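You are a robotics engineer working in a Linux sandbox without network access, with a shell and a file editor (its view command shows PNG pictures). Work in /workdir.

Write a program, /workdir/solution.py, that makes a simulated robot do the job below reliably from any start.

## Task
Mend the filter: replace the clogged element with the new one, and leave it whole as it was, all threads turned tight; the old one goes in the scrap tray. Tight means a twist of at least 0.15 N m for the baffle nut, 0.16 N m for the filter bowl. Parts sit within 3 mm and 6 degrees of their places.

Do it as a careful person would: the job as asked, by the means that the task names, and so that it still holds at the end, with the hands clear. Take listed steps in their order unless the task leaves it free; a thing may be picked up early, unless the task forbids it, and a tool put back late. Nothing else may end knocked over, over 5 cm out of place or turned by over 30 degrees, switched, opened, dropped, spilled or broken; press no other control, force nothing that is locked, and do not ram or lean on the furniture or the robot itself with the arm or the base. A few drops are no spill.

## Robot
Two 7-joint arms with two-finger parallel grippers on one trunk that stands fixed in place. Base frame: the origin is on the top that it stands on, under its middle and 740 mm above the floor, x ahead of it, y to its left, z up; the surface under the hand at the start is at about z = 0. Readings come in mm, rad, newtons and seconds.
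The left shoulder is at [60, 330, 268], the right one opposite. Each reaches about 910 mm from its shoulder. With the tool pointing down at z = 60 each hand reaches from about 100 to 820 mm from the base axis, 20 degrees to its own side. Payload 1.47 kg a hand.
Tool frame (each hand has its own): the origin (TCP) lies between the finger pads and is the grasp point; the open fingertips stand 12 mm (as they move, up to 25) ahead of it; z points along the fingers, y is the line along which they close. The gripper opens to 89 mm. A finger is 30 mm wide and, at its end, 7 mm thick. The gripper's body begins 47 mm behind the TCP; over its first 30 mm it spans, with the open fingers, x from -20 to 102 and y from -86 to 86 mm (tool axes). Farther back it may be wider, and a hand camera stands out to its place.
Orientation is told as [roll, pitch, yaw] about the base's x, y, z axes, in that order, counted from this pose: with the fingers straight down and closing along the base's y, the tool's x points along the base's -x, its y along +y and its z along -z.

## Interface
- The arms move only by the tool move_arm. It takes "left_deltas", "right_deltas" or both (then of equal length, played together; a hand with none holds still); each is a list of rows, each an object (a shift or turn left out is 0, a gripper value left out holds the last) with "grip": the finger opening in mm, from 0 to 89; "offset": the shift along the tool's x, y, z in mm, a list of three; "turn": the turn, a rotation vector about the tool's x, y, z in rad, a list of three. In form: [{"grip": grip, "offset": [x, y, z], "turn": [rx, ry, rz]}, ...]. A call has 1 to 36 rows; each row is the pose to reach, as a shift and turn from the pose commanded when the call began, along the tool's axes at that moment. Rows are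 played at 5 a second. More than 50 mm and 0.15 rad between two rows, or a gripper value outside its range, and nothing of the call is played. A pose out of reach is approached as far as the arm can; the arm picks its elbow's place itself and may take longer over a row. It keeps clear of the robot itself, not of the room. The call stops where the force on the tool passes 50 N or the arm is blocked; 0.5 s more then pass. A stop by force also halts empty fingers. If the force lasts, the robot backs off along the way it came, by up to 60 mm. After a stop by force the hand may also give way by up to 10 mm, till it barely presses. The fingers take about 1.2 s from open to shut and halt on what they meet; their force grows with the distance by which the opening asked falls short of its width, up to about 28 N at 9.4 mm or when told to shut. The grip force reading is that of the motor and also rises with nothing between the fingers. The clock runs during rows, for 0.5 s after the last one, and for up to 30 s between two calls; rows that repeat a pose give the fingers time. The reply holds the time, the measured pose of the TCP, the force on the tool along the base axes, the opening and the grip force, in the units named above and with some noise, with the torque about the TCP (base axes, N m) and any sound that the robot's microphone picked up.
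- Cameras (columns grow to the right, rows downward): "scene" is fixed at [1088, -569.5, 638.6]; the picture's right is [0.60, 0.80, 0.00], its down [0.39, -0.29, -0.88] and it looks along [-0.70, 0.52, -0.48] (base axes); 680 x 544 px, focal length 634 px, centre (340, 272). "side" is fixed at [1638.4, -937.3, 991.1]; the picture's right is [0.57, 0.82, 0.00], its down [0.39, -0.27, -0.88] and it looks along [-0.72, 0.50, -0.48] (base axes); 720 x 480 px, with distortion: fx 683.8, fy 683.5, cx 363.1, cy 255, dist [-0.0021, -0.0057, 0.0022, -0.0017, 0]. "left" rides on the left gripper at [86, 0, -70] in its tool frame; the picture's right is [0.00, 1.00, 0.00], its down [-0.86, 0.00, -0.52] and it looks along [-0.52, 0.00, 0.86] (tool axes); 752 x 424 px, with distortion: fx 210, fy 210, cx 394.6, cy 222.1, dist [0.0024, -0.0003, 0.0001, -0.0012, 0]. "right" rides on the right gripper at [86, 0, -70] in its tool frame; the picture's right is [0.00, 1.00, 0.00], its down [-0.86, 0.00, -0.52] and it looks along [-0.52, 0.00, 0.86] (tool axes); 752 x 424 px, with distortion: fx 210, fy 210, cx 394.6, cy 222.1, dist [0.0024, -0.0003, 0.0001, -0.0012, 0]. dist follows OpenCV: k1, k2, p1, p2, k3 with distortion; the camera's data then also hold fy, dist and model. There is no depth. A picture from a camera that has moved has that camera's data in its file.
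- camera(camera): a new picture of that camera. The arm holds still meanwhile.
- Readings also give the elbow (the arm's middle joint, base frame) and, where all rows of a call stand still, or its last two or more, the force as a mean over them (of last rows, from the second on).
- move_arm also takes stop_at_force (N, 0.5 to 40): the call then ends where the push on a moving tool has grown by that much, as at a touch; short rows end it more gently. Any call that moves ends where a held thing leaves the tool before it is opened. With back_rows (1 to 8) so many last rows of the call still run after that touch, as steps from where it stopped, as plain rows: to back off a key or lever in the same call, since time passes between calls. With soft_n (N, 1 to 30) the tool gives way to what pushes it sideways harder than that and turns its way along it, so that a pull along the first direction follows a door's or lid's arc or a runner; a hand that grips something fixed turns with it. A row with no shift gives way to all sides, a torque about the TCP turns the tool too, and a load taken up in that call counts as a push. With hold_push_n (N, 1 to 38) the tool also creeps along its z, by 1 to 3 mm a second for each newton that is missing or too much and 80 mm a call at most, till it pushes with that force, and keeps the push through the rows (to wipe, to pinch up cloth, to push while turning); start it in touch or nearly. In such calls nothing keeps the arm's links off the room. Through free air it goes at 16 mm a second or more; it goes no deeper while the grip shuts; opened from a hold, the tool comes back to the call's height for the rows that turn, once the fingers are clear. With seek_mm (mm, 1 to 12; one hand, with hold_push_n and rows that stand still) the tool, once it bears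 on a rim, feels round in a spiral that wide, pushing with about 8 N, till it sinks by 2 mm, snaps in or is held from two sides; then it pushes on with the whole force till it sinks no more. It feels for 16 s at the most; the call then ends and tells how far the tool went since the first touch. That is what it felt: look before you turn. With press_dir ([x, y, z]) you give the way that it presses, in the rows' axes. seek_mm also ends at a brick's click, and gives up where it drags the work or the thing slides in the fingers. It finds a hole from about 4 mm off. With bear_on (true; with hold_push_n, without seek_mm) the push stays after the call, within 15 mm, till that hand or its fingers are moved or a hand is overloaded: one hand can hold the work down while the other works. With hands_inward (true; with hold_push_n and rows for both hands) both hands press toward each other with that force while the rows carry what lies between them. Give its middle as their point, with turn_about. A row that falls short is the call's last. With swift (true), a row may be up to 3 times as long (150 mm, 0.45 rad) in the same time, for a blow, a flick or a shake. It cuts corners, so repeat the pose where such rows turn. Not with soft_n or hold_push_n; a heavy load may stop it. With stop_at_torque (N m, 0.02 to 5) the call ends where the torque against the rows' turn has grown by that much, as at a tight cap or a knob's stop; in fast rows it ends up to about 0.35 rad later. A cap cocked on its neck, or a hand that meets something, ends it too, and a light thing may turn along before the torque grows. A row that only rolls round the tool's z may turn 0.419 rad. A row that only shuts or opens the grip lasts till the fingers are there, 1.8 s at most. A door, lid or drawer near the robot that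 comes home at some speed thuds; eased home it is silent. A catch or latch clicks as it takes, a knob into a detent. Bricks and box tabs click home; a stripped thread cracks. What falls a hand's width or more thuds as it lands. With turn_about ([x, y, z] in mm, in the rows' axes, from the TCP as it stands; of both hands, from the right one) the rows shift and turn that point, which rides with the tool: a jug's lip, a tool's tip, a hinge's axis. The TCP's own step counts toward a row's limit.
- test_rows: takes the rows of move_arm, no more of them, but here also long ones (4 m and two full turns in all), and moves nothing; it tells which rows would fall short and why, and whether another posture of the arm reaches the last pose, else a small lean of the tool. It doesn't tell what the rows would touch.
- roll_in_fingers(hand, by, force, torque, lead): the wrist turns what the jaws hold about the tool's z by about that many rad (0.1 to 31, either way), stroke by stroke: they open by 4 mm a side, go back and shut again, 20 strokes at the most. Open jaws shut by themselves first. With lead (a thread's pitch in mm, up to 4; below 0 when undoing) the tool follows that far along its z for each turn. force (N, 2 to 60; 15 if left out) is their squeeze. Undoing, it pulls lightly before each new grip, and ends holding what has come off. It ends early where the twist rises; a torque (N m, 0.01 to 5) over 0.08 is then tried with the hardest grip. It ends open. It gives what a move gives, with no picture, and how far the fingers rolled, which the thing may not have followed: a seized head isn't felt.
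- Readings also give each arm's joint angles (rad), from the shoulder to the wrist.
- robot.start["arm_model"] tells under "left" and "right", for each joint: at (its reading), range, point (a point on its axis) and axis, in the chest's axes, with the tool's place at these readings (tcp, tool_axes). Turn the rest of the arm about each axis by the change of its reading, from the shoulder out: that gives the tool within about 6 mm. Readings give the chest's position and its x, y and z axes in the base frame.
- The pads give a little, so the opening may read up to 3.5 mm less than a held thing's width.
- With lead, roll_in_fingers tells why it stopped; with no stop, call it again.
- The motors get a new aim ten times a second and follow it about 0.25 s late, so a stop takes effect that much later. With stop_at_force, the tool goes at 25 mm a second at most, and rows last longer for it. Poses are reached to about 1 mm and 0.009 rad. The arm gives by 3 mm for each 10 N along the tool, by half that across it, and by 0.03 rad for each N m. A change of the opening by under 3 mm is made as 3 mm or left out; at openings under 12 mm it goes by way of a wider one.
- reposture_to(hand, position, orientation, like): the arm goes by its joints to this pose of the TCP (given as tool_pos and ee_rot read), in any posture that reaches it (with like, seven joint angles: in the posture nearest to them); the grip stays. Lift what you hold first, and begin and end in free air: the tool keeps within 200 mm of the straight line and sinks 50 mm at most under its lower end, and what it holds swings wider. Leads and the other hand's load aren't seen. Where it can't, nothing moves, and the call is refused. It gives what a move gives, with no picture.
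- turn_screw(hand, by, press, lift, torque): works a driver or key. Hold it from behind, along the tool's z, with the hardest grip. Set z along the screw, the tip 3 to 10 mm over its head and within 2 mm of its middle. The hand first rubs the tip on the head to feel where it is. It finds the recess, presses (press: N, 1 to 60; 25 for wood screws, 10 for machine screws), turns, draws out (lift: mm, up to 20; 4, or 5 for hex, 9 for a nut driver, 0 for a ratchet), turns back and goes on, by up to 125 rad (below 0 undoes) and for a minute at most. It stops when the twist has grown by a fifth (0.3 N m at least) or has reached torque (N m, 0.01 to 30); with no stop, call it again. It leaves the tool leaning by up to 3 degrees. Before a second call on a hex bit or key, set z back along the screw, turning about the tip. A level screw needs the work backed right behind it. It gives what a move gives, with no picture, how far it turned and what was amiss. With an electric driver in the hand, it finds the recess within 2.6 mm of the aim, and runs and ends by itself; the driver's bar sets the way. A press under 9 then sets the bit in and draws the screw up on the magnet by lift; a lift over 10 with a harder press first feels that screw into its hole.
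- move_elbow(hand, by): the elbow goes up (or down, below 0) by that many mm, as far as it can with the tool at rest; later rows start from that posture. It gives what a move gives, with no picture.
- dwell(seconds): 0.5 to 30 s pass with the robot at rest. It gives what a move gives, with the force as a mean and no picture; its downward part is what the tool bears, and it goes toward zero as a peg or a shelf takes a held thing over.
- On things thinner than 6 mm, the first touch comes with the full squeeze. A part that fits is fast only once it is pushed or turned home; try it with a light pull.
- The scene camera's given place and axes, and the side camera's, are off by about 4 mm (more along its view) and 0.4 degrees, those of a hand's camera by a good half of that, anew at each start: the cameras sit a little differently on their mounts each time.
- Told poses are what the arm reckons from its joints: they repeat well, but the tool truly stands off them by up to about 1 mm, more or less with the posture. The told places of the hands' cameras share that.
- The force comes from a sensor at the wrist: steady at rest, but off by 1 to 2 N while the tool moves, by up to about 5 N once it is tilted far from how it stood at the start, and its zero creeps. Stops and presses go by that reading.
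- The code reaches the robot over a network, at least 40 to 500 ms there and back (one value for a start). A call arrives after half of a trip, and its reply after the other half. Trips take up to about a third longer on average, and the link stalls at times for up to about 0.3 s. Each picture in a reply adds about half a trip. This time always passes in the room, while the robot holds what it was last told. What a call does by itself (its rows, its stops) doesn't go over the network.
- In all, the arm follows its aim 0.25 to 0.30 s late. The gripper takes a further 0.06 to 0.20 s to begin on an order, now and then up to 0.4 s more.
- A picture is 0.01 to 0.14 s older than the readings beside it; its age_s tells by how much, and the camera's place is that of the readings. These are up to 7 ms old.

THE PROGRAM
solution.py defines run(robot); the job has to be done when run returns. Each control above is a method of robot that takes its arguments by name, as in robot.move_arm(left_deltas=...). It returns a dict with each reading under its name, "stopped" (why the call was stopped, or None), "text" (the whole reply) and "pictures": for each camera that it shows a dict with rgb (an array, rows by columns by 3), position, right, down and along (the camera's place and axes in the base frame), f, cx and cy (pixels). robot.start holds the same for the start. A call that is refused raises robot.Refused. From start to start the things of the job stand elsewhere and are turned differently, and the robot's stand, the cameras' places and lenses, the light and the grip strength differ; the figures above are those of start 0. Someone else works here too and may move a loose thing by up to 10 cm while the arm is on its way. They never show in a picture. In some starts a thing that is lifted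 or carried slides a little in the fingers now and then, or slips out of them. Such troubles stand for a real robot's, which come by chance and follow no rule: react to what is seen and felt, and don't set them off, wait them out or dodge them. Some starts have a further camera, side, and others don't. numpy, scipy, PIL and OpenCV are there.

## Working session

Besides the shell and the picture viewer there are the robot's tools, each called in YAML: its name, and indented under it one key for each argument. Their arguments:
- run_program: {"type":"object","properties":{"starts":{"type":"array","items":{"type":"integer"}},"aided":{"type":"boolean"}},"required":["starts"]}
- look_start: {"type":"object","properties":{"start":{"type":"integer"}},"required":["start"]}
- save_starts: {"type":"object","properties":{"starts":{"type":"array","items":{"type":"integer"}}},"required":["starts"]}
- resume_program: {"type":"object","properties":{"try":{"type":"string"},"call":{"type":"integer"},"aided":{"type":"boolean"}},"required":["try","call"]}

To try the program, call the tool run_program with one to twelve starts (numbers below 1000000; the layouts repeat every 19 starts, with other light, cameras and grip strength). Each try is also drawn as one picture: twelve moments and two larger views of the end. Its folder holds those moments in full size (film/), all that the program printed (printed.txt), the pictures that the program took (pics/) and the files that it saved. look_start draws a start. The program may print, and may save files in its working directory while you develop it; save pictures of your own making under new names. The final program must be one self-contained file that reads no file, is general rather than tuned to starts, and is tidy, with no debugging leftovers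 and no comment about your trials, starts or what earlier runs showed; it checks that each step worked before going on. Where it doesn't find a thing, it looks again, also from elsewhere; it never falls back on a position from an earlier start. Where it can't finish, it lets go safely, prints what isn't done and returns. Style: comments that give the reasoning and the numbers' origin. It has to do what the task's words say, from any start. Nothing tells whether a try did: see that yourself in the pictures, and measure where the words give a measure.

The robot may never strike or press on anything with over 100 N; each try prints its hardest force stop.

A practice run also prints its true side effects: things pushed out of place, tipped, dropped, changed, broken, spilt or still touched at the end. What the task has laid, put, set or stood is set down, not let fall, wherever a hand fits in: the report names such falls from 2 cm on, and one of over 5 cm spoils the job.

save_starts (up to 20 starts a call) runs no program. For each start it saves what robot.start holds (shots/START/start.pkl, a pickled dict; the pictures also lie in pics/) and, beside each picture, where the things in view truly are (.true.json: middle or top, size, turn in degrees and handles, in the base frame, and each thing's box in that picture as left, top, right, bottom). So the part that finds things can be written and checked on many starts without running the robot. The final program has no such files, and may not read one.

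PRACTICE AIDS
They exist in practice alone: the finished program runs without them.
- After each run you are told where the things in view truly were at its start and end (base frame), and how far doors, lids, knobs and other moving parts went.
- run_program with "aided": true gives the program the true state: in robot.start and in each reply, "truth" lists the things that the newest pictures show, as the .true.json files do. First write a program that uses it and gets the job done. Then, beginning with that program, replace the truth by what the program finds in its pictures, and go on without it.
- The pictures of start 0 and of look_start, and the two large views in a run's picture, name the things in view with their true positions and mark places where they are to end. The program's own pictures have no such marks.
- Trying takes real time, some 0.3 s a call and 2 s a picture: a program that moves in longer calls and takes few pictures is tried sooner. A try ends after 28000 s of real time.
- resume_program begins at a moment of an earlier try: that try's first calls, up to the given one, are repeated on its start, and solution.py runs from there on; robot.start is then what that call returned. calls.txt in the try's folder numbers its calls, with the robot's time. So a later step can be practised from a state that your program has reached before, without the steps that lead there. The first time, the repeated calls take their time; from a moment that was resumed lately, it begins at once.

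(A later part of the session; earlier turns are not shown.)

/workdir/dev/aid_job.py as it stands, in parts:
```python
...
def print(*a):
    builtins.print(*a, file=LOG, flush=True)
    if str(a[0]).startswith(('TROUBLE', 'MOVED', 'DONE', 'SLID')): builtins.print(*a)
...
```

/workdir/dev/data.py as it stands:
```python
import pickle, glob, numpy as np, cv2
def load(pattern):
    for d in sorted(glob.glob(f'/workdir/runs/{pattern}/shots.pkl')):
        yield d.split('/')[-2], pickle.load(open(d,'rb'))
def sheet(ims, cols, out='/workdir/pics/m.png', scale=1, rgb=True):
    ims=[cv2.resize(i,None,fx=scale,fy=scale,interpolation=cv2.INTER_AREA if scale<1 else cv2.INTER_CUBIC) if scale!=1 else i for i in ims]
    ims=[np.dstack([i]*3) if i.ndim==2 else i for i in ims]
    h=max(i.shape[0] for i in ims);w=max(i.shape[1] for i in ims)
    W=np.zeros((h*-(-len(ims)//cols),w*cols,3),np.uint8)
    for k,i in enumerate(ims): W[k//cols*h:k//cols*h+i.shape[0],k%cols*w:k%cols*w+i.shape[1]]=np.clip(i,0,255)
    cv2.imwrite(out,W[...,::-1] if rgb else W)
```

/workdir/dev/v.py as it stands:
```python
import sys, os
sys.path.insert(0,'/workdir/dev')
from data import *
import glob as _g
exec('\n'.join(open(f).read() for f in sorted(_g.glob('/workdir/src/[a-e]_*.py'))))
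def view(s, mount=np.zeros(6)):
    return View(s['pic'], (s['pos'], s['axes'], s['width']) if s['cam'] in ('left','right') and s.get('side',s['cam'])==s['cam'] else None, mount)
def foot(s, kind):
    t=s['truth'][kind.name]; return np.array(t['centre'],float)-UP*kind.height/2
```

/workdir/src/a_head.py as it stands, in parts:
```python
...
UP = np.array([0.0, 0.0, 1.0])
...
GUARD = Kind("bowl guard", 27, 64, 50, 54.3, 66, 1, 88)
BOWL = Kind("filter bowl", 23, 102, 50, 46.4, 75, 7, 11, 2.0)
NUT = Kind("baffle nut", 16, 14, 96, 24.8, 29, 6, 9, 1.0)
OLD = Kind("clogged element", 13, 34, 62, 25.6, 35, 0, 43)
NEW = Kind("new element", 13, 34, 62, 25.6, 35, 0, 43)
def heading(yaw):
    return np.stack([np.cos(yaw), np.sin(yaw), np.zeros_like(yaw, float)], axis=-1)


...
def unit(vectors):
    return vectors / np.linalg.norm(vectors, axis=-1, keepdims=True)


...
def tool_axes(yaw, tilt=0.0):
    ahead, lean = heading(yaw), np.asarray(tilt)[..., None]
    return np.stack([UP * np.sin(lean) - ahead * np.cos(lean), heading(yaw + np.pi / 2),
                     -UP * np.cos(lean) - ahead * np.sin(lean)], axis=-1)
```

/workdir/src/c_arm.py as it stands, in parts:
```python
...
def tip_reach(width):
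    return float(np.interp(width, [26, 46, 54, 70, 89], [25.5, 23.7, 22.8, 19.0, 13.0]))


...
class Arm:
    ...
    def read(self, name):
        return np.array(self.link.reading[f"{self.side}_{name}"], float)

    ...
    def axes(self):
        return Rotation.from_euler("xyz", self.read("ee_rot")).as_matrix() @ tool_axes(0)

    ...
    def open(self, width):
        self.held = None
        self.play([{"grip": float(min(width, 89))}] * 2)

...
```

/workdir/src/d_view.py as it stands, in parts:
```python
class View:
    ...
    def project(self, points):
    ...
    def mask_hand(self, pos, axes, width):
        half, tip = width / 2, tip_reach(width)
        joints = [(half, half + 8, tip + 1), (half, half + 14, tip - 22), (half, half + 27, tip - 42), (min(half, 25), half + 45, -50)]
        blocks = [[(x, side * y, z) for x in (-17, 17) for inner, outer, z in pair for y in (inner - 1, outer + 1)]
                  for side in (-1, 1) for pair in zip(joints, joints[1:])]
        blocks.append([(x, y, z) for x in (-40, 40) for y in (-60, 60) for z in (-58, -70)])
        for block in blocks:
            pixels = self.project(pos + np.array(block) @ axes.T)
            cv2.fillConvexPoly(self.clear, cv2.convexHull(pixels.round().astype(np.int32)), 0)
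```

View /workdir/pics/m.png

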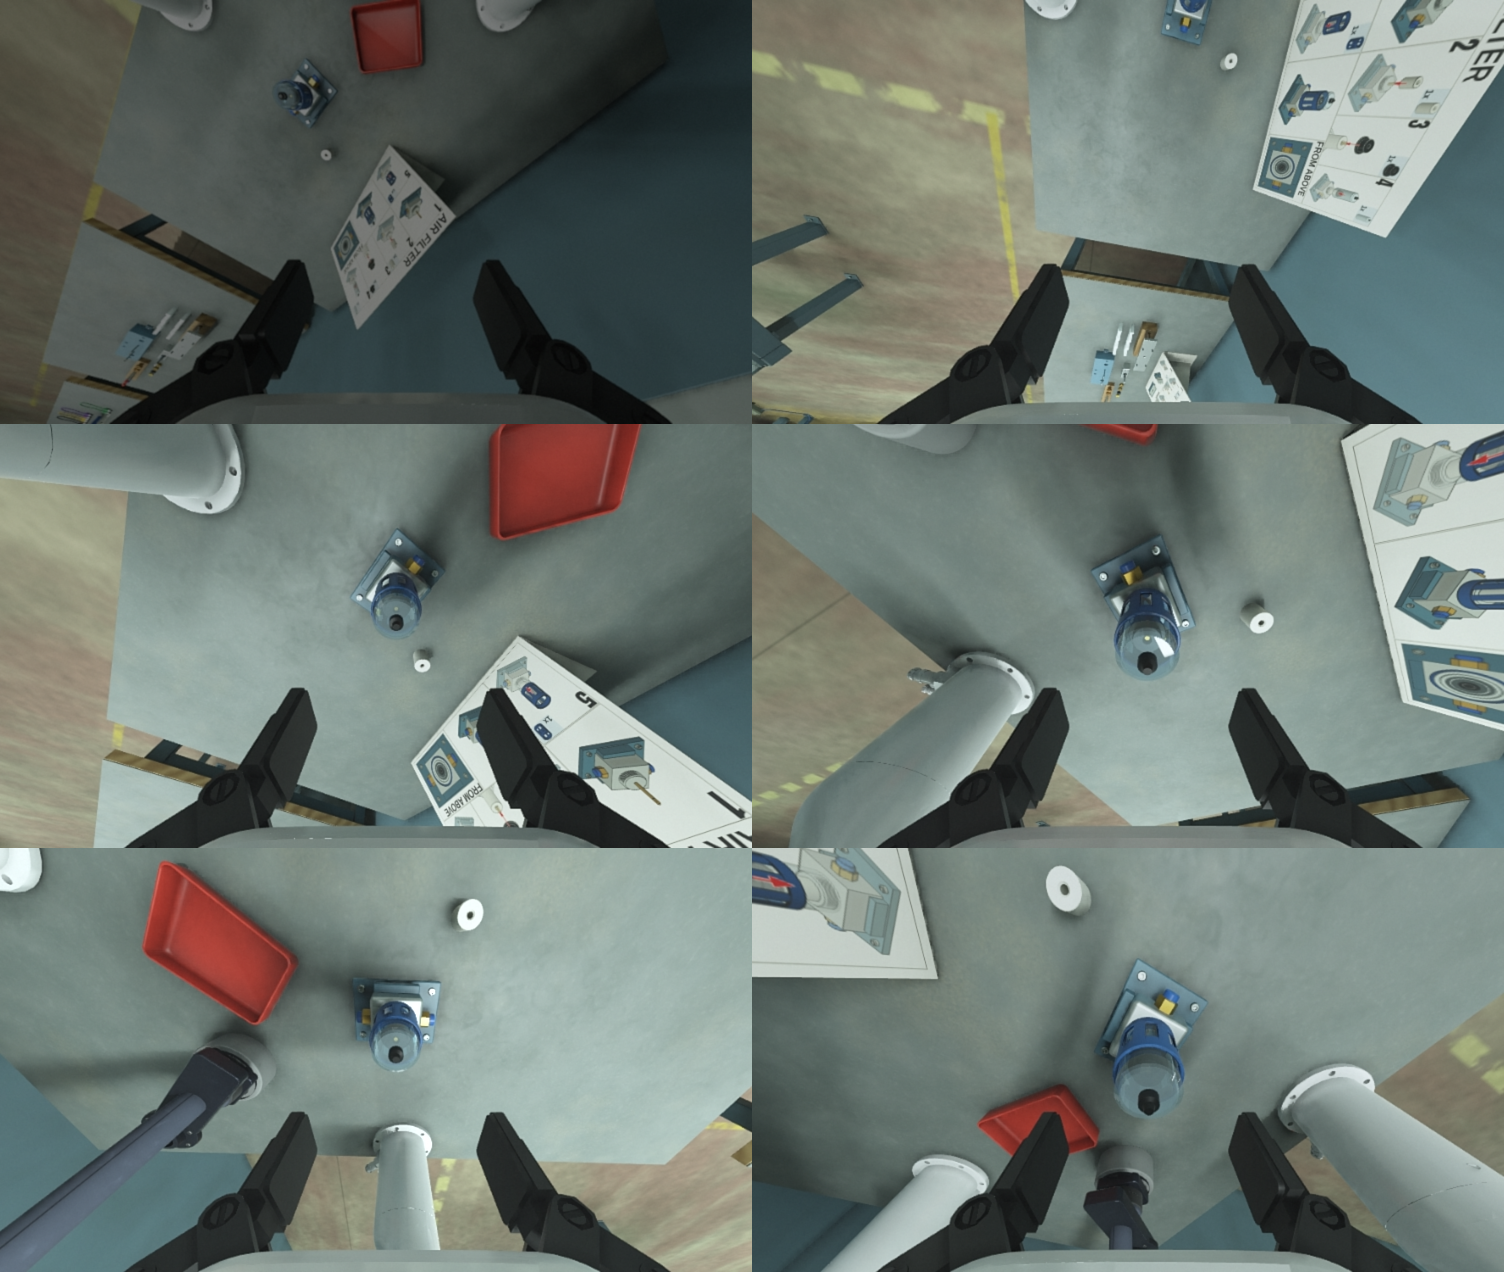

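```bash
cd /workdir && python3 - <<'E'
import re
s=open('src/d_view.py').read()
s=s.replace("for x in (-40, 40) for y in (-60, 60) for z in (-58, -70)])","for x in (-20, 31) for y in (-60, 60) for z in (-47, -65)])")
open('src/d_view.py','w').write(s)
E
cat >> dev/v.py <<'E'
def crop(s, p, half, size=240, img=None, v=None):
    v=v or view(s); c=v.project(np.array(p,float)); d=np.linalg.norm(p-v.position)
    k=size/2/(half*v.focal[0]/max((p-v.position)@v.axes[2],20))
    M=np.array([[k,0,size/2-k*c[0]],[0,k,size/2-k*c[1]]])
    if img is None: img=(np.exp(v.log)-0.1).clip(0,3)**0.8*130
    return cv2.warpAffine(img.astype(np.float32),M,(size,size),flags=cv2.INTER_CUBIC).clip(0,255).astype(np.uint8).copy(), M
KINDS={k.name:k for k in (GUARD,BOWL,NUT,OLD,NEW)}
def picks(shots):
    """(shot, kind) for the looks before a pick"""
    for i,s in enumerate(shots):
        if s['tag']=='before_pick':
            nxt=[t for t in shots[i:] if t['held']]
            if nxt: yield s, KINDS[nxt[0]['held']]
E
cat > /tmp/a.py <<'E'
import sys; sys.path.insert(0,'/workdir/dev')
from v import *
ims=[]
for name, shots in load('020_start[45][1469]'):
    if name.endswith(('51','56')): continue
    seen=set()
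    for s,k in picks(shots):
        if k in seen: continue
        seen.add(k); ims.append(crop(s,foot(s,k)+UP*k.height/2,k.radius+k.height/3+8,180)[0])
    for s in shots:
        if s['tag']=='before_on':
            k=KINDS[s['held']]; ims.append(crop(s,foot(s,k)+UP*k.height/2,k.radius+k.height/3+8,180)[0])
sheet(ims,8)
E
python3 /tmp/a.py
```

```text
(no output)
```

View /workdir/pics/m.png

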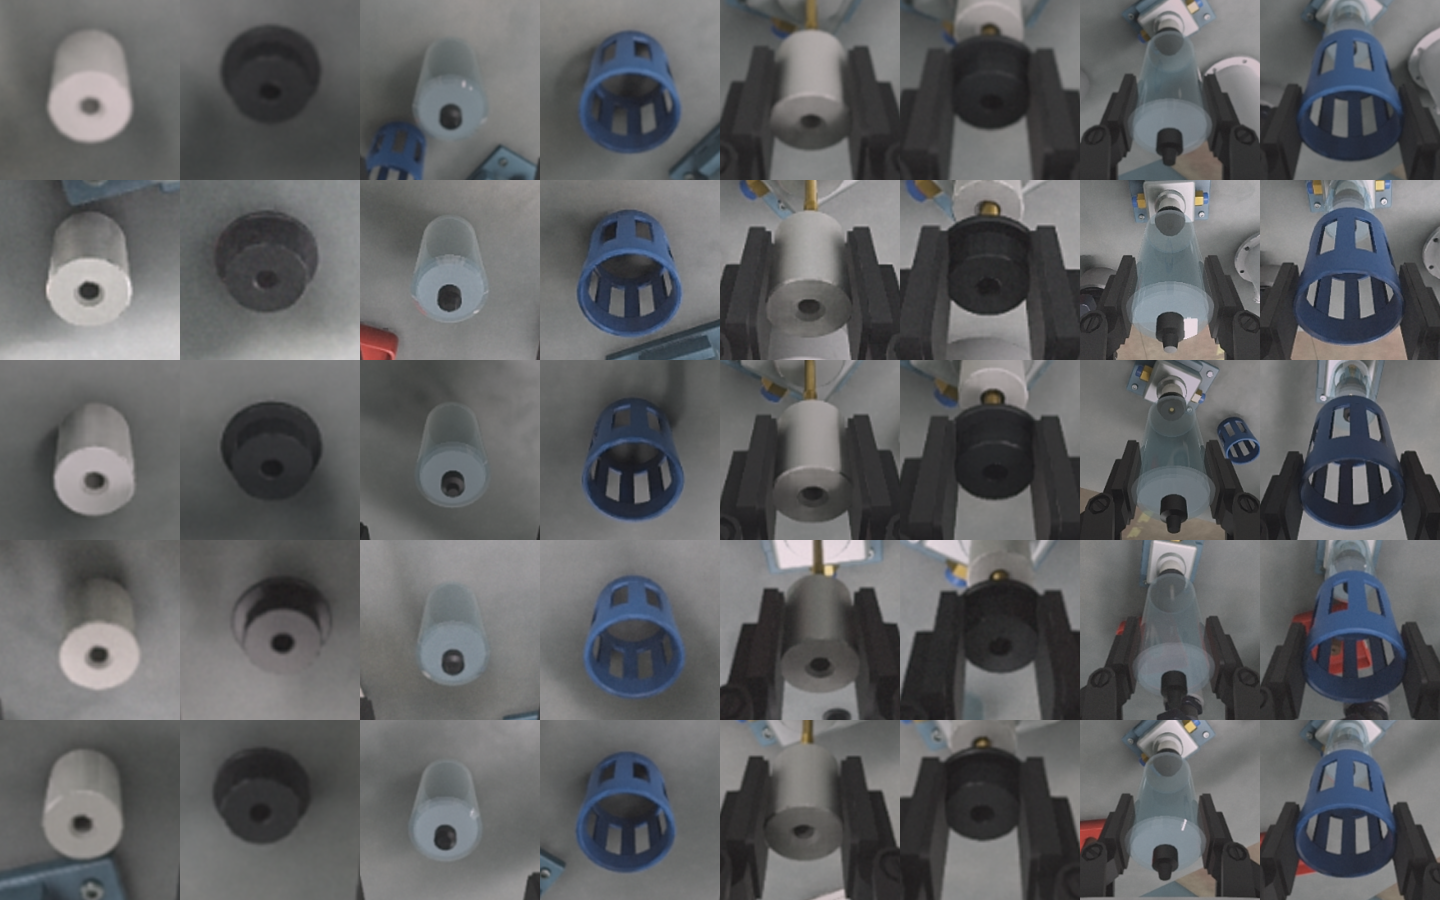

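```bash
cd /workdir && cat > /tmp/a.py <<'E'
import sys; sys.path.insert(0,'/workdir/dev')
from v import *
ims=[]
name, shots = next(load('020_start44'))
for s in shots:
    if s['tag']=='cal':
        ims.append(crop(s,foot(s,GUARD)+UP*20,75,360)[0])
for s in shots:
    if s['tag']=='lifted':
        k=KINDS[s['held']]; ims.append(crop(s,foot(s,k)+UP*k.height/2,k.radius+k.height/3+8,360)[0])
for s in shots:
    if s['tag']=='before_off':
        ims.append(crop(s,foot(shots[0],GUARD)+UP*20,75,360)[0])
sheet(ims,4)
E
python3 /tmp/a.py
```

```text
(no output)
```

View /workdir/pics/m.png

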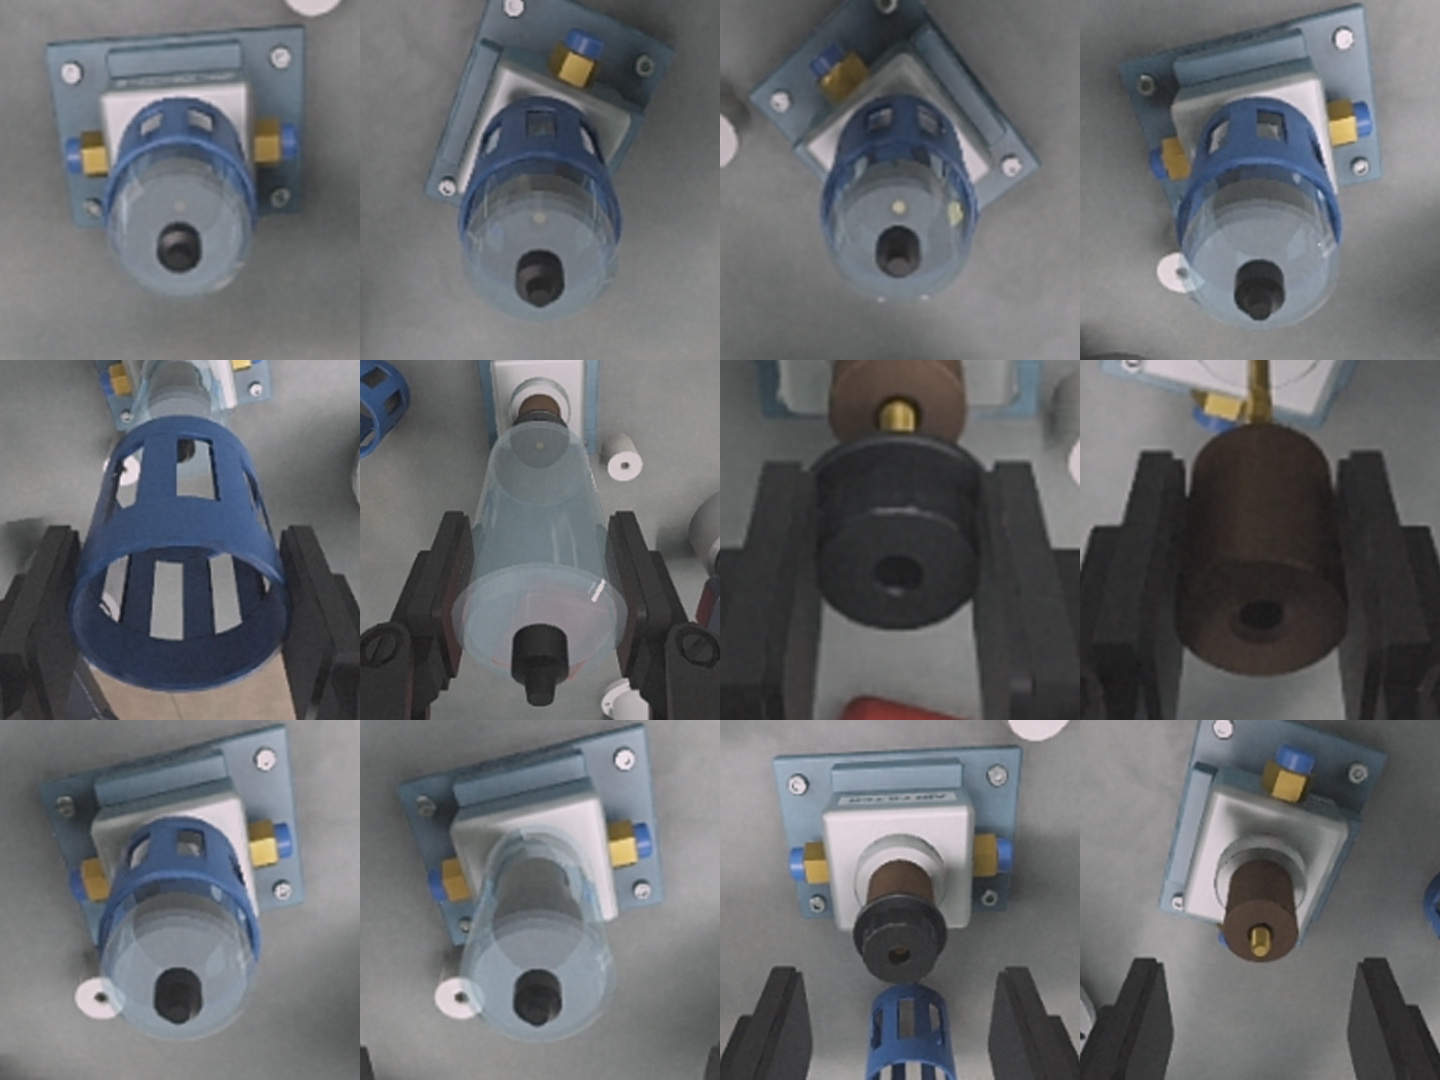

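```bash
cd /workdir && cat > src/d_view.py <<'E'


class View:
    def __init__(self, picture, hand=None, mount=np.zeros(6)):
        self.position = np.array(picture["position"], float)
        self.axes = np.array([picture[k] for k in ("right", "down", "along")])
        self.focal = np.array([picture["f"], picture.get("fy", picture["f"])])
        self.centre = np.array([picture["cx"], picture["cy"]])
        self.dist = picture.get("dist", np.zeros(5))
        self.mount = mount
        rgb = np.asarray(picture["rgb"], np.float32)
        self.clear = np.ones(rgb.shape[:2], np.float32)
        if hand:
            self.hide_hand(*hand)
        grid = np.stack(np.meshgrid(np.arange(120, 760, 12), np.arange(-330, 330, 12), 0), -1).reshape(-1, 3)
        pixels = self.project(grid)
        top = sample(rgb, pixels)[sample(self.clear, pixels) > 0.9]
        if len(top) < 30:
            top = rgb[self.clear > 0][::50]
        tint = np.exp(np.median(np.log((top + 1) / (top[:, 1:2] + 1)), axis=0))
        log = np.log(rgb / tint / np.median(top[:, 1]) + 0.15).astype(np.float32)
        self.colour = cv2.GaussianBlur(log, (0, 0), 0.8)
        self.slopes = [cv2.Sobel(self.colour, -1, *order, scale=3 / 8) for order in ((1, 0), (0, 1))]

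    def project(self, points, error=0.0):
        mount = self.mount + error
        axes = Rotation.from_rotvec(mount[3:]).as_matrix() @ self.axes
        local = (points - self.position - mount[:3] @ self.axes) @ axes.T
        x, y = np.moveaxis(local[..., :2] / np.maximum(local[..., 2:], 1), -1, 0).clip(-3, 3)
        k1, k2, p1, p2, k3 = self.dist
        r = x * x + y * y
        gain = 1 + r * (k1 + r * (k2 + r * k3))
        bent = np.stack([x * gain + 2 * p1 * x * y + p2 * (r + 2 * x * x),
                         y * gain + 2 * p2 * x * y + p1 * (r + 2 * y * y)], axis=-1)
        return self.centre + self.focal * bent

    def hide(self, points):
        points = points[(points - self.position) @ self.axes[2] > 1]
        if len(points) > 2:
            cv2.fillConvexPoly(self.clear, cv2.convexHull(self.project(points).round().astype(np.int32)), 0)

    def hide_hand(self, pos, axes, width):
        half, tip = width / 2, tip_reach(width)
        joints = [(half, half + 8, tip + 1), (half, half + 14, tip - 22), (half, half + 27, tip - 42), (min(half, 25), half + 45, -50)]
        blocks = [[(x, side * y, z) for x in (-17, 17) for inner, outer, z in pair for y in (inner - 1, outer + 1)]
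                  for side in (-1, 1) for pair in zip(joints, joints[1:])]
        blocks.append([(x, y, z) for x in (-20, 31) for y in (-60, 60) for z in (-47, -65)])
        for block in blocks:
            self.hide(pos + np.array(block) @ axes.T)


def sample(image, pixels):
    count = pixels[..., 0].size
    flat = np.zeros((-(-count // 1000) * 1000, 2), np.float32)
    flat[:count] = pixels.reshape(-1, 2)
    values = cv2.remap(image, flat.reshape(-1, 1000, 2), None, cv2.INTER_LINEAR)
    return values.reshape(-1, *image.shape[2:])[:count].reshape(pixels.shape[:-1] + image.shape[2:])
E
cat > src/e_eyes.py <<'E'


WHITE = np.array([1, 1, 1]) / 0.6
BLUE = np.array([-1, 0, 1]) / 0.25
TINT = np.array([-1, 0, 1]) / 0.07
BROWN = np.array([0.3, 0.7, -1]) / 0.12
RED = np.array([1, -1, 0]) / 0.4


def turned(*circles):
    return np.vstack([heading(np.arange(24) * np.pi / 12) * r + UP * z for r, z in circles])


def block(half_u, half_v, *levels):
    rim = [(u, v) for u in np.linspace(-1, 1, 5) for v in np.linspace(-1, 1, 5) if max(abs(u), abs(v)) == 1]
    return np.array([(u * half_u, v * half_v, z) for z in levels for u, v in rim])


GUARD_SHAPE = [(turned((27, 0), (27, 64)), BLUE), (turned((27, 64)), BLUE), (turned((24.5, 64)), -BLUE)]
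BOWL_SHAPE = [(turned((23, 0), (23, 86)), TINT), (turned((21, 88)), TINT), (turned((6.5, 88), (6.5, 95), (3, 102)), -WHITE)]
SHAPES = {
    GUARD: GUARD_SHAPE,
    BOWL: BOWL_SHAPE,
    NUT: [(turned((16, 0), (16, 2.5), (12.4, 14)), -WHITE), (turned((12.4, 14)), -WHITE), (turned((3.2, 14)), -WHITE)],
    OLD: [(turned((13, 0), (13, 34)), BROWN), (turned((13, 34)), BROWN), (turned((3.2, 33)), -WHITE)],
    NEW: [(turned((13, 0), (13, 34)), WHITE), (turned((13, 34)), WHITE), (turned((3.2, 33)), -WHITE)],
    "filter": [(block(55, 45, 0, 6), TINT), (GUARD_SHAPE[0][0] + UP * 50, BLUE), (BOWL_SHAPE[2][0] + UP * 50, -WHITE)],
    "tray": [(block(70, 55, 0, 30), RED)],
    "leaflet": [(block(210, 152.5, 0) @ Rotation.from_euler("x", -np.pi / 3).as_matrix() + (0, 76, 132), WHITE)],
}


def placed(points, pose):
    pose = np.asarray(pose, float)
    axes = tool_axes(pose[..., 3], pose[..., 4]) * (-1, 1, -1)
    return points @ np.swapaxes(axes, -1, -2) + pose[..., None, :3]


def squash(x):
    return x / np.sqrt(1 + x * x)


def rough_scores(shape, views, poses, margin):
    total, seen = np.zeros(len(poses)), np.full(len(poses), 0.7)
    for points, colour in shape:
        points = points[::max(len(points) // 12, 1)]
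        spokes = points - points.mean(axis=0)
        reach = margin * unit(spokes)
        inner = placed(points - np.where(abs(reach) < abs(spokes), reach, spokes), poses)
        outer = placed(points + reach, poses)
        for view in views:
            image = np.dstack([view.colour @ colour, view.clear]).astype(np.float32)
            a, b = sample(image, view.project(inner)), sample(image, view.project(outer))
            clear = a[..., 1] * b[..., 1]
            total += np.mean(clear * squash(a[..., 0] - b[..., 0]), axis=1)
            seen += np.mean(clear, axis=1)
    return total / seen


def outline(view, points, count=48):
    pixels = view.project(points).astype(np.float32)
    hull = cv2.convexHull(pixels, returnPoints=False)[:, 0]
    hull = np.r_[hull, hull[0]]
    sides = np.diff(pixels[hull], axis=0)
    gone = np.r_[0, np.cumsum(np.linalg.norm(sides, axis=1) + 1e-6)]
    marks = np.interp((np.arange(count) + 0.5) / count * gone[-1], gone, np.arange(len(hull)))
    side, share = marks.astype(int), marks % 1
    blend = np.zeros((count, len(points)))
    blend[np.arange(count), hull[side]] += 1 - share
    blend[np.arange(count), hull[side + 1]] += share
    return blend, unit(sides[side] @ [[0, 1], [-1, 0]] + 1e-6)


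def fit(shape, views, start, spread, passes=2):
    random = np.random.default_rng(0)
    start, spread = (np.pad(np.array(x, float), (0, 11 - len(x))) for x in (start, spread))
    steps = np.diag(spread)[spread > 0]
    best, scatter = np.zeros(len(steps)), np.eye(len(steps))
    for _ in range(passes):
        anchor, now, edges = best, start + best @ steps, []
        for view in views:
            points, inward, colours = [], [], []
            for patch, colour in shape:
                blend, normals = outline(view, placed(patch, now))
                points, inward, colours = [*points, blend @ patch], [*inward, normals], colours + [colour] * len(blend)
            points = np.vstack(points)
            pixels = np.array([view.project(placed(points, p), p[5:]) for p in (now, *(now + steps / 100))])
            clear = sample(view.clear, pixels[0]) > 0.99
            if clear.any():
                edges.append((view, pixels[0, clear], (pixels[1:, clear] - pixels[0, clear]) * 100, np.vstack(inward)[clear], np.array(colours)[clear]))
        if not edges:
            return start, 0.0

        def match(trials):
            sharp, coloured = [], []
            for view, pixels, motion, inward, colours in edges:
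                there = pixels + np.tensordot(trials - anchor, motion, 1)
                x, y = (sample(slope, there) for slope in view.slopes)
                across = x * inward[:, :1] + y * inward[:, 1:]
                along = x * inward[:, 1:] - y * inward[:, :1]
                sharp.append(strength(across) - strength(along))
                coloured.append(squash(np.einsum("tpc,pc->tp", across, colours)))
            return np.hstack(sharp), np.hstack(coloured)

        scatter = scatter + np.eye(len(steps)) * 0.02
        for _ in range(7):
            trials = random.multivariate_normal(best, scatter, 400)
            sharp, coloured = match(trials)
            merit = np.mean(sharp + np.maximum(coloured, 0), axis=1) - 0.004 * np.sum(trials ** 2, axis=1)
            elite = trials[np.argsort(-merit)[:40]]
            best, scatter = elite.mean(axis=0), 0.8 * np.cov(elite.T) + 0.2 * scatter
    sharp, coloured = match(best[None])
    return start + best @ steps, float(np.sum(sharp + coloured) / 2 / (sharp.size + 24))


CONTRAST = np.array([[1, 1, 1], [-3, 0, 3], [-2, 4, -2]]).T / 0.9


def strength(change):
    return squash(np.linalg.norm(change @ CONTRAST, axis=-1))
E
cat >> dev/v.py <<'E'
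def fpose(shots):
    t=shots[0]['truth']['bowl guard']; return np.array([*t['centre'][:2],0,np.radians(t['yaw']),0])
def draw(s, shape, pose, half, size=300, v=None):
    v=v or view(s); pose=np.pad(pose,(0,11-len(pose)))
    c=placed(np.vstack([p for p,_ in shape]),pose); c=(c.max(0)+c.min(0))/2
    im,M=crop(s,c,half,size,img=(np.exp(v.colour)-0.15).clip(0,3)**0.8*130,v=v)
    for p,_ in shape:
        b,n=outline(v,placed(p,pose)); px=v.project(placed(b@p,pose),pose[5:])
        ok=sample(v.clear,px)>.99
        for q,nn,o in zip(px@M[:,:2].T+M[:,2],n,ok):
            cv2.circle(im,tuple(q.round().astype(int)),1,(255,255,0) if o else (255,0,0),-1)
    return im
MS=[2.5]*3+[0.005]*3
E
sed -i 's/(np.exp(v.log)-0.1)/(np.exp(v.colour)-0.15)/' dev/v.py
cat > /tmp/a.py <<'E'
import sys,time; sys.path.insert(0,'/workdir/dev')
from v import *
np.set_printoptions(precision=2,suppress=True,linewidth=150)
ims=[]
for name, shots in load('020_*'):
    cal=[s for s in shots if s['tag']=='cal']; V=[view(s) for s in cal]; f=fpose(shots)
    t=time.time()
    p,sc=fit(SHAPES['filter'],V,f+[2,-2,0,.03,0],[3,3,0,.05,0]+MS,3)
    print(name,len(cal),(p[:5]-f)[[0,1,3]],p[5:8],p[8:]*57.3,round(sc,2),round(time.time()-t,1))
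    if len(ims)<8: ims+=[draw(s,SHAPES['filter'],p,70,360,v) for s,v in zip(cal,V)]
v=V[0]; b,n=outline(v,placed(SHAPES['filter'][0][0],f)); px=v.project(placed(b@SHAPES['filter'][0][0],f)); print(np.sum((px.mean(0)-px)*n,1)[:5])
sheet(ims,4)
E
python3 /tmp/a.py
```

```text
020_start41 4 [-0.78  0.11  0.  ] [-0.18  1.87  1.3 ] [-0.1  -0.13 -0.06] 0.47 0.7
020_start44 4 [-0.01  0.2  -0.01] [0.38 0.92 4.89] [-0.04  0.05  0.07] 0.5 0.7
020_start46 4 [-0.68 -0.67  0.01] [-0.62 -2.47  0.81] [-0.17 -0.03 -0.03] 0.48 0.6
020_start48 4 [-0.29 -1.08  0.  ] [-1.   -1.51  1.96] [-0.16 -0.04 -0.03] 0.48 0.6
020_start49 4 [0.65 0.91 0.03] [-2.08  0.   -0.27] [-0.27  0.05 -0.02] 0.5 0.6
020_start50 4 [ 0.33 -0.58 -0.  ] [-0.23  0.99 -0.6 ] [-0.21 -0.04 -0.  ] 0.47 0.6
020_start51 4 [-0.75 -0.03  0.01] [0.87 1.88 0.1 ] [-0.21  0.05  0.08] 0.5 0.6
020_start52 4 [0.38 0.93 0.01] [-1.21 -1.28 -1.08] [-0.34 -0.01 -0.03] 0.5 0.5
020_start53 4 [-0.43  0.23 -0.  ] [-0.33  1.66 -0.36] [-0.16 -0.2  -0.1 ] 0.49 0.6
020_start54 4 [ 0.61  0.62 -0.  ] [ 2.53  2.55 -1.83] [-0.28 -0.07  0.03] 0.48 0.6
020_start55 4 [-0.13  0.47  0.  ] [ 0.62 -0.82  5.66] [0.03 0.05 0.07] 0.49 0.6
020_start56 4 [0.35 1.18 0.02] [ 0.53  1.49 -0.2 ] [-0.16 -0.12 -0.04] 0.48 0.6
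[36.36 36.36 36.36 36.35 36.35]
```

View /workdir/pics/m.png

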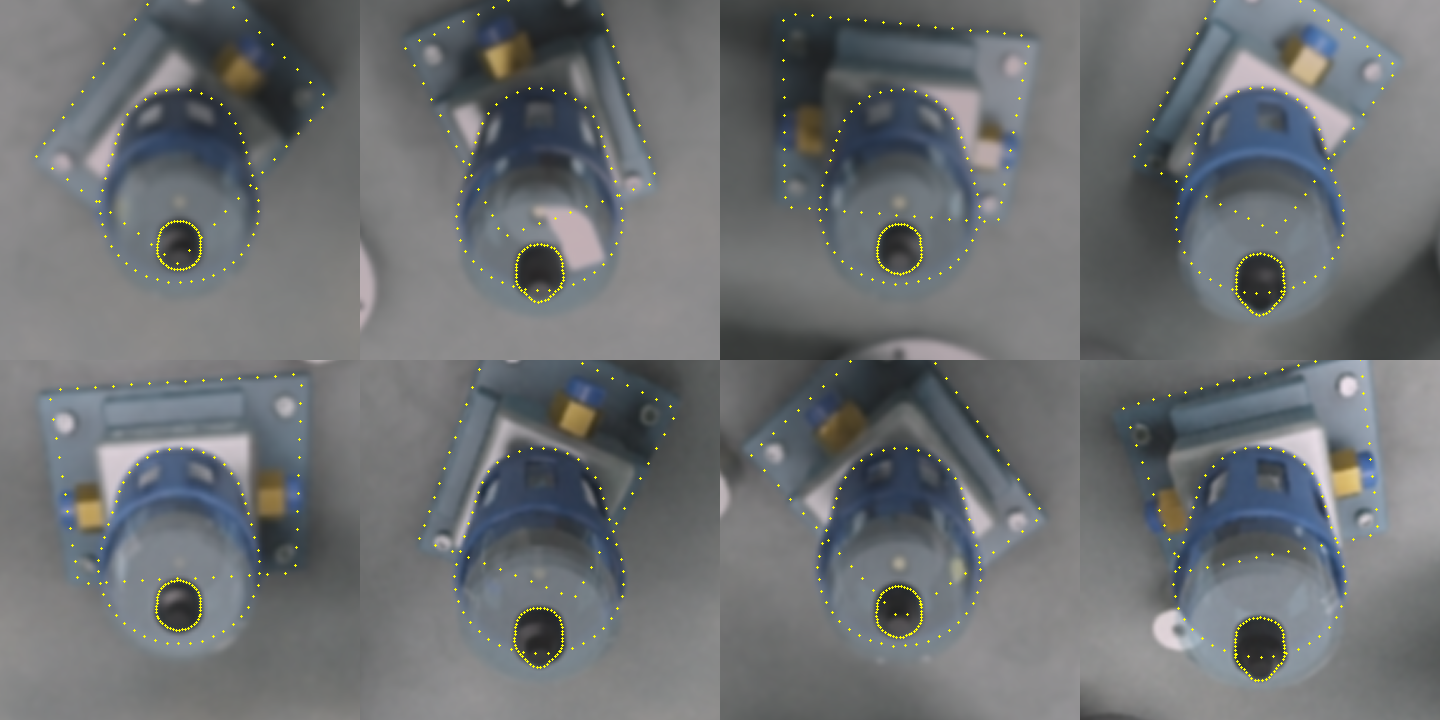

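```bash
cd /workdir && cat >> dev/v.py <<'E'
def score(shape, items):
    tot=[]
    for v,p in items:
        p=np.pad(p,(0,11-len(p)))
        for patch,colour in shape:
            b,n=outline(v,placed(patch,p)); px=v.project(placed(b@patch,p),p[5:]); ok=sample(v.clear,px)>.99
            x,y=(sample(s,px) for s in v.slopes); a=x*n[:,:1]+y*n[:,1:]; l=x*n[:,1:]-y*n[:,:1]
            tot+=list((strength(a)-strength(l)+np.maximum(squash(a@colour),0))[ok])
    return np.mean(tot)
def tune(make, x0, items, step=1.0, rounds=3):
    x=np.array(x0,float)
    for r in range(rounds):
        for i in range(len(x)):
            c=[x[i]+d*step/(r+1) for d in (-2,-1,0,1,2)]
            sc=[score(make(*np.r_[x[:i],q,x[i+1:]]),items) for q in c]
            x[i]=c[int(np.argmax(sc))]
    return x, max(sc)
E
cat > /tmp/a.py <<'E'
import sys,time; sys.path.insert(0,'/workdir/dev')
from v import *
np.set_printoptions(precision=2,suppress=True,linewidth=150)
runs=[(n,[view(s) for s in sh if s['tag']=='cal'],fpose(sh)) for n,sh in load('020_*')]
mk=[lambda a,b,c:[(block(a,b,0,c),TINT)], lambda r,h0,h1:[(turned((r,h0),(r,h1)),BLUE)], lambda r,h0,h1,r2,h2:[(turned((r,h0),(r,h1),(r2,h2)),-WHITE)]]
X=[[60,45,6],[27,50,114],[6.5,138,145,3,152]]
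for it in range(2):
    shape=[m(*x)[0] for m,x in zip(mk,X)]; items=[]; M=[]
    for n,V,f in runs:
        p,sc=fit(shape,V,f,[3,3,0,.05,0]+MS,3); items+=[(v,p) for v in V]; M.append([*(p[:5]-f)[[0,1,3]],*p[5:8],*p[8:]*57.3,sc])
    print(np.mean(M,0),np.std(M,0))
    for i in range(3):
        X[i],sc=tune(mk[i],X[i],items,0.8); print(X[i],sc)
    print(tune(lambda a,b,c:[(block(a,b,c),WHITE)],[28,28,50],items,1.2))
E
python3 /tmp/a.py
```

```text
[-0.07  0.2   0.   -0.1   0.34  0.92 -0.14 -0.05 -0.04  0.57] [0.5  0.72 0.01 1.13 1.44 2.21 0.12 0.06 0.04 0.01]
[59.73 45.4   8.53] 1.0586470342060212
[ 26.73  49.47 116.93] 0.9999574593116888
[  6.9  137.47 145.4    3.   151.47] 1.679841537074438
(array([30.8, 30. , 45.6]), np.float64(0.8628080501701927))
[-0.1   0.24  0.   -0.13  0.15  0.52 -0.06 -0.06 -0.04  0.59] [0.51 0.74 0.   1.19 1.4  2.25 0.12 0.06 0.05 0.01]
[59.73 45.4   8.93] 1.0600294831581405
[ 26.73  48.93 118.53] 1.0035911013229764
[  6.9  137.47 145.4    3.   151.47] 1.6803352345590394
(array([31. , 30. , 45.6]), np.float64(0.8702028553463429))
```

```bash
cd /workdir && python3 - <<'E'
s=open('src/e_eyes.py').read()
s=s.replace("turned((6.5, 88), (6.5, 95), (3, 102))","turned((7, 88), (7, 96), (3, 102))").replace("block(55, 45, 0, 6)","block(60, 45, 0, 8)")
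open('src/e_eyes.py','w').write(s)
E
cat >> dev/v.py <<'E'
def calibrate(shots):
    cal=[s for s in shots if s['tag']=='cal']
    p,sc=fit(SHAPES['filter'],[view(s) for s in cal],fpose(shots),[3,3,0,.05,0]+MS,3)
    return p[:5],p[5:],cal[0]['cam']
def tpose(s):
    a=s['axes']; return np.arctan2(-a[0,1],a[1,1]), np.arctan2(a[2,0],-a[2,2])
E
cat > /tmp/a.py <<'E'
import sys,time; sys.path.insert(0,'/workdir/dev')
from v import *
np.set_printoptions(precision=2,suppress=True,linewidth=150)
data={k:[] for k in KINDS.values()}
for n,sh in load('020_*'):
    f,m,cam=calibrate(sh)
    for s,k in picks(sh):
        if s['cam']==cam: data[k].append((view(s,m),np.r_[foot(s,k),0,0],[2,2,0,0,0],s,'table'))
    for s in sh:
        if s['tag'] in('lifted','before_on') and s['cam']==cam:
            k=KINDS[s['held']]; data[k].append((view(s,m),np.r_[foot(s,k),tpose(s)[0],0],[2,2,2,0,.03],s,'hand'))
mk={GUARD:[(lambda r,a,b:[(turned((r,a),(r,b)),BLUE)],[27,0,64]),(lambda r,b:[(turned((r,b)),BLUE)],[27,64]),(lambda r,b:[(turned((r,b)),-BLUE)],[24.5,64])],
BOWL:[(lambda r,a,r2,b:[(turned((r,a),(r2,b)),TINT)],[23,0,23,86]),(lambda r,b:[(turned((r,b)),TINT)],[21,88]),(lambda r,a,b,r2,c:[(turned((r,a),(r,b),(r2,c)),-WHITE)],[7,88,96,3,102])],
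NUT:[(lambda r,a,b,r2,c:[(turned((r,a),(r,b),(r2,c)),-WHITE)],[16,0,2.5,12.4,14]),(lambda r,b:[(turned((r,b)),-WHITE)],[12.4,14]),(lambda r,b:[(turned((r,b)),-WHITE)],[3.2,14])],
NEW:[(lambda r,a,b:[(turned((r,a),(r,b)),WHITE)],[13,0,34]),(lambda r,b:[(turned((r,b)),WHITE)],[13,34]),(lambda r,b:[(turned((r,b)),-WHITE)],[3.2,33])]}
ims=[]
for k in (GUARD,BOWL,NUT,NEW,OLD):
    items=[];E={'table':[],'hand':[]}
    for v,p,sp,s,w in data[k]:
        q,sc=fit(SHAPES[k],[v],p,sp); items.append((v,q)); d=q[:3]-p[:3]
        E[w].append([*(s['axes'].T@d),q[4]*57.3,sc])
        if len(E[w])<=3 and k is not OLD: ims.append(draw(s,SHAPES[k],q,k.radius+k.height/3+8,240,v))
    for w in E:
        if E[w]: print(k.name,w,len(E[w]),np.mean(E[w],0),np.std(E[w],0),np.abs(E[w]).max(0),np.min(E[w],0)[-1].round(2))
    for m,x in mk.get(k,[]): print('   ',x,tune(m,x,items,0.6))
sheet(ims,6)
E
python3 /tmp/a.py
```

```text
bowl guard table 9 [0.27 0.08 0.   0.   0.49] [0.58 0.39 0.   0.   0.02] [1.66 0.75 0.   0.   0.53] 0.47
bowl guard hand 21 [-0.64  0.08  1.19 -0.35  0.43] [0.65 0.53 0.92 0.37 0.04] [1.71 1.16 2.81 1.01 0.5 ] 0.37
    [27, 0, 64] (array([27. ,  0.3, 64. ]), np.float64(1.463786877752833))
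    [27, 64] (array([27.2, 64. ]), np.float64(1.0976826393415386))
    [24.5, 64] (array([24.2, 64. ]), np.float64(0.9098736977991071))
filter bowl table 9 [0.41 0.23 0.   0.   0.48] [0.67 0.52 0.   0.   0.02] [1.73 0.99 0.   0.   0.51] 0.44
filter bowl hand 21 [0.47 0.22 1.37 1.54 0.4 ] [0.92 0.62 0.6  0.64 0.03] [2.53 1.49 2.68 2.56 0.43] 0.32
    [23, 0, 23, 86] (array([23. , -0.1, 22.8, 86.3]), np.float64(0.8591703944428235))
    [21, 88] (array([21.2, 87.7]), np.float64(0.5296274507597704))
    [7, 88, 96, 3, 102] (array([  7. ,  88. ,  96. ,   2.5, 102.3]), np.float64(1.6041920990505354))
baffle nut table 10 [ 0.42  0.24 -0.    0.    0.5 ] [0.9  0.7  0.   0.   0.07] [1.88 1.57 0.01 0.   0.57] 0.35
baffle nut hand 21 [-0.58  0.27  1.09  1.05  0.45] [0.8  0.61 0.92 1.81 0.04] [1.69 1.39 3.13 3.92 0.54] 0.37
    [16, 0, 2.5, 12.4, 14] (array([16.2,  0.5,  3.7, 12.1, 14.3]), np.float64(1.4143550291820706))
    [12.4, 14] (array([12.3, 14. ]), np.float64(0.9526740594784934))
    [3.2, 14] (array([ 3.5, 14. ]), np.float64(1.3264948778226042))
new element table 14 [0.3  0.34 0.04 0.   0.62] [0.91 0.65 0.11 0.   0.04] [1.99 1.33 0.37 0.   0.68] 0.56
new element hand 11 [-0.06  0.35  0.76  0.53  0.3 ] [1.01 0.59 0.7  0.89 0.02] [2.36 1.33 2.12 1.92 0.34] 0.27
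    [13, 0, 34] (array([13.5,  1.2, 34. ]), np.float64(1.1367493662427368))
    [13, 34] (array([13.3, 34. ]), np.float64(1.1732893924286825))
    [3.2, 33] (array([ 3., 33.]), np.float64(1.6176153200829106))
clogged element hand 12 [-1.12  0.22  1.35 -0.42  0.38] [0.79 0.83 1.12 0.65 0.04] [2.46 1.61 2.96 1.18 0.45] 0.3
```

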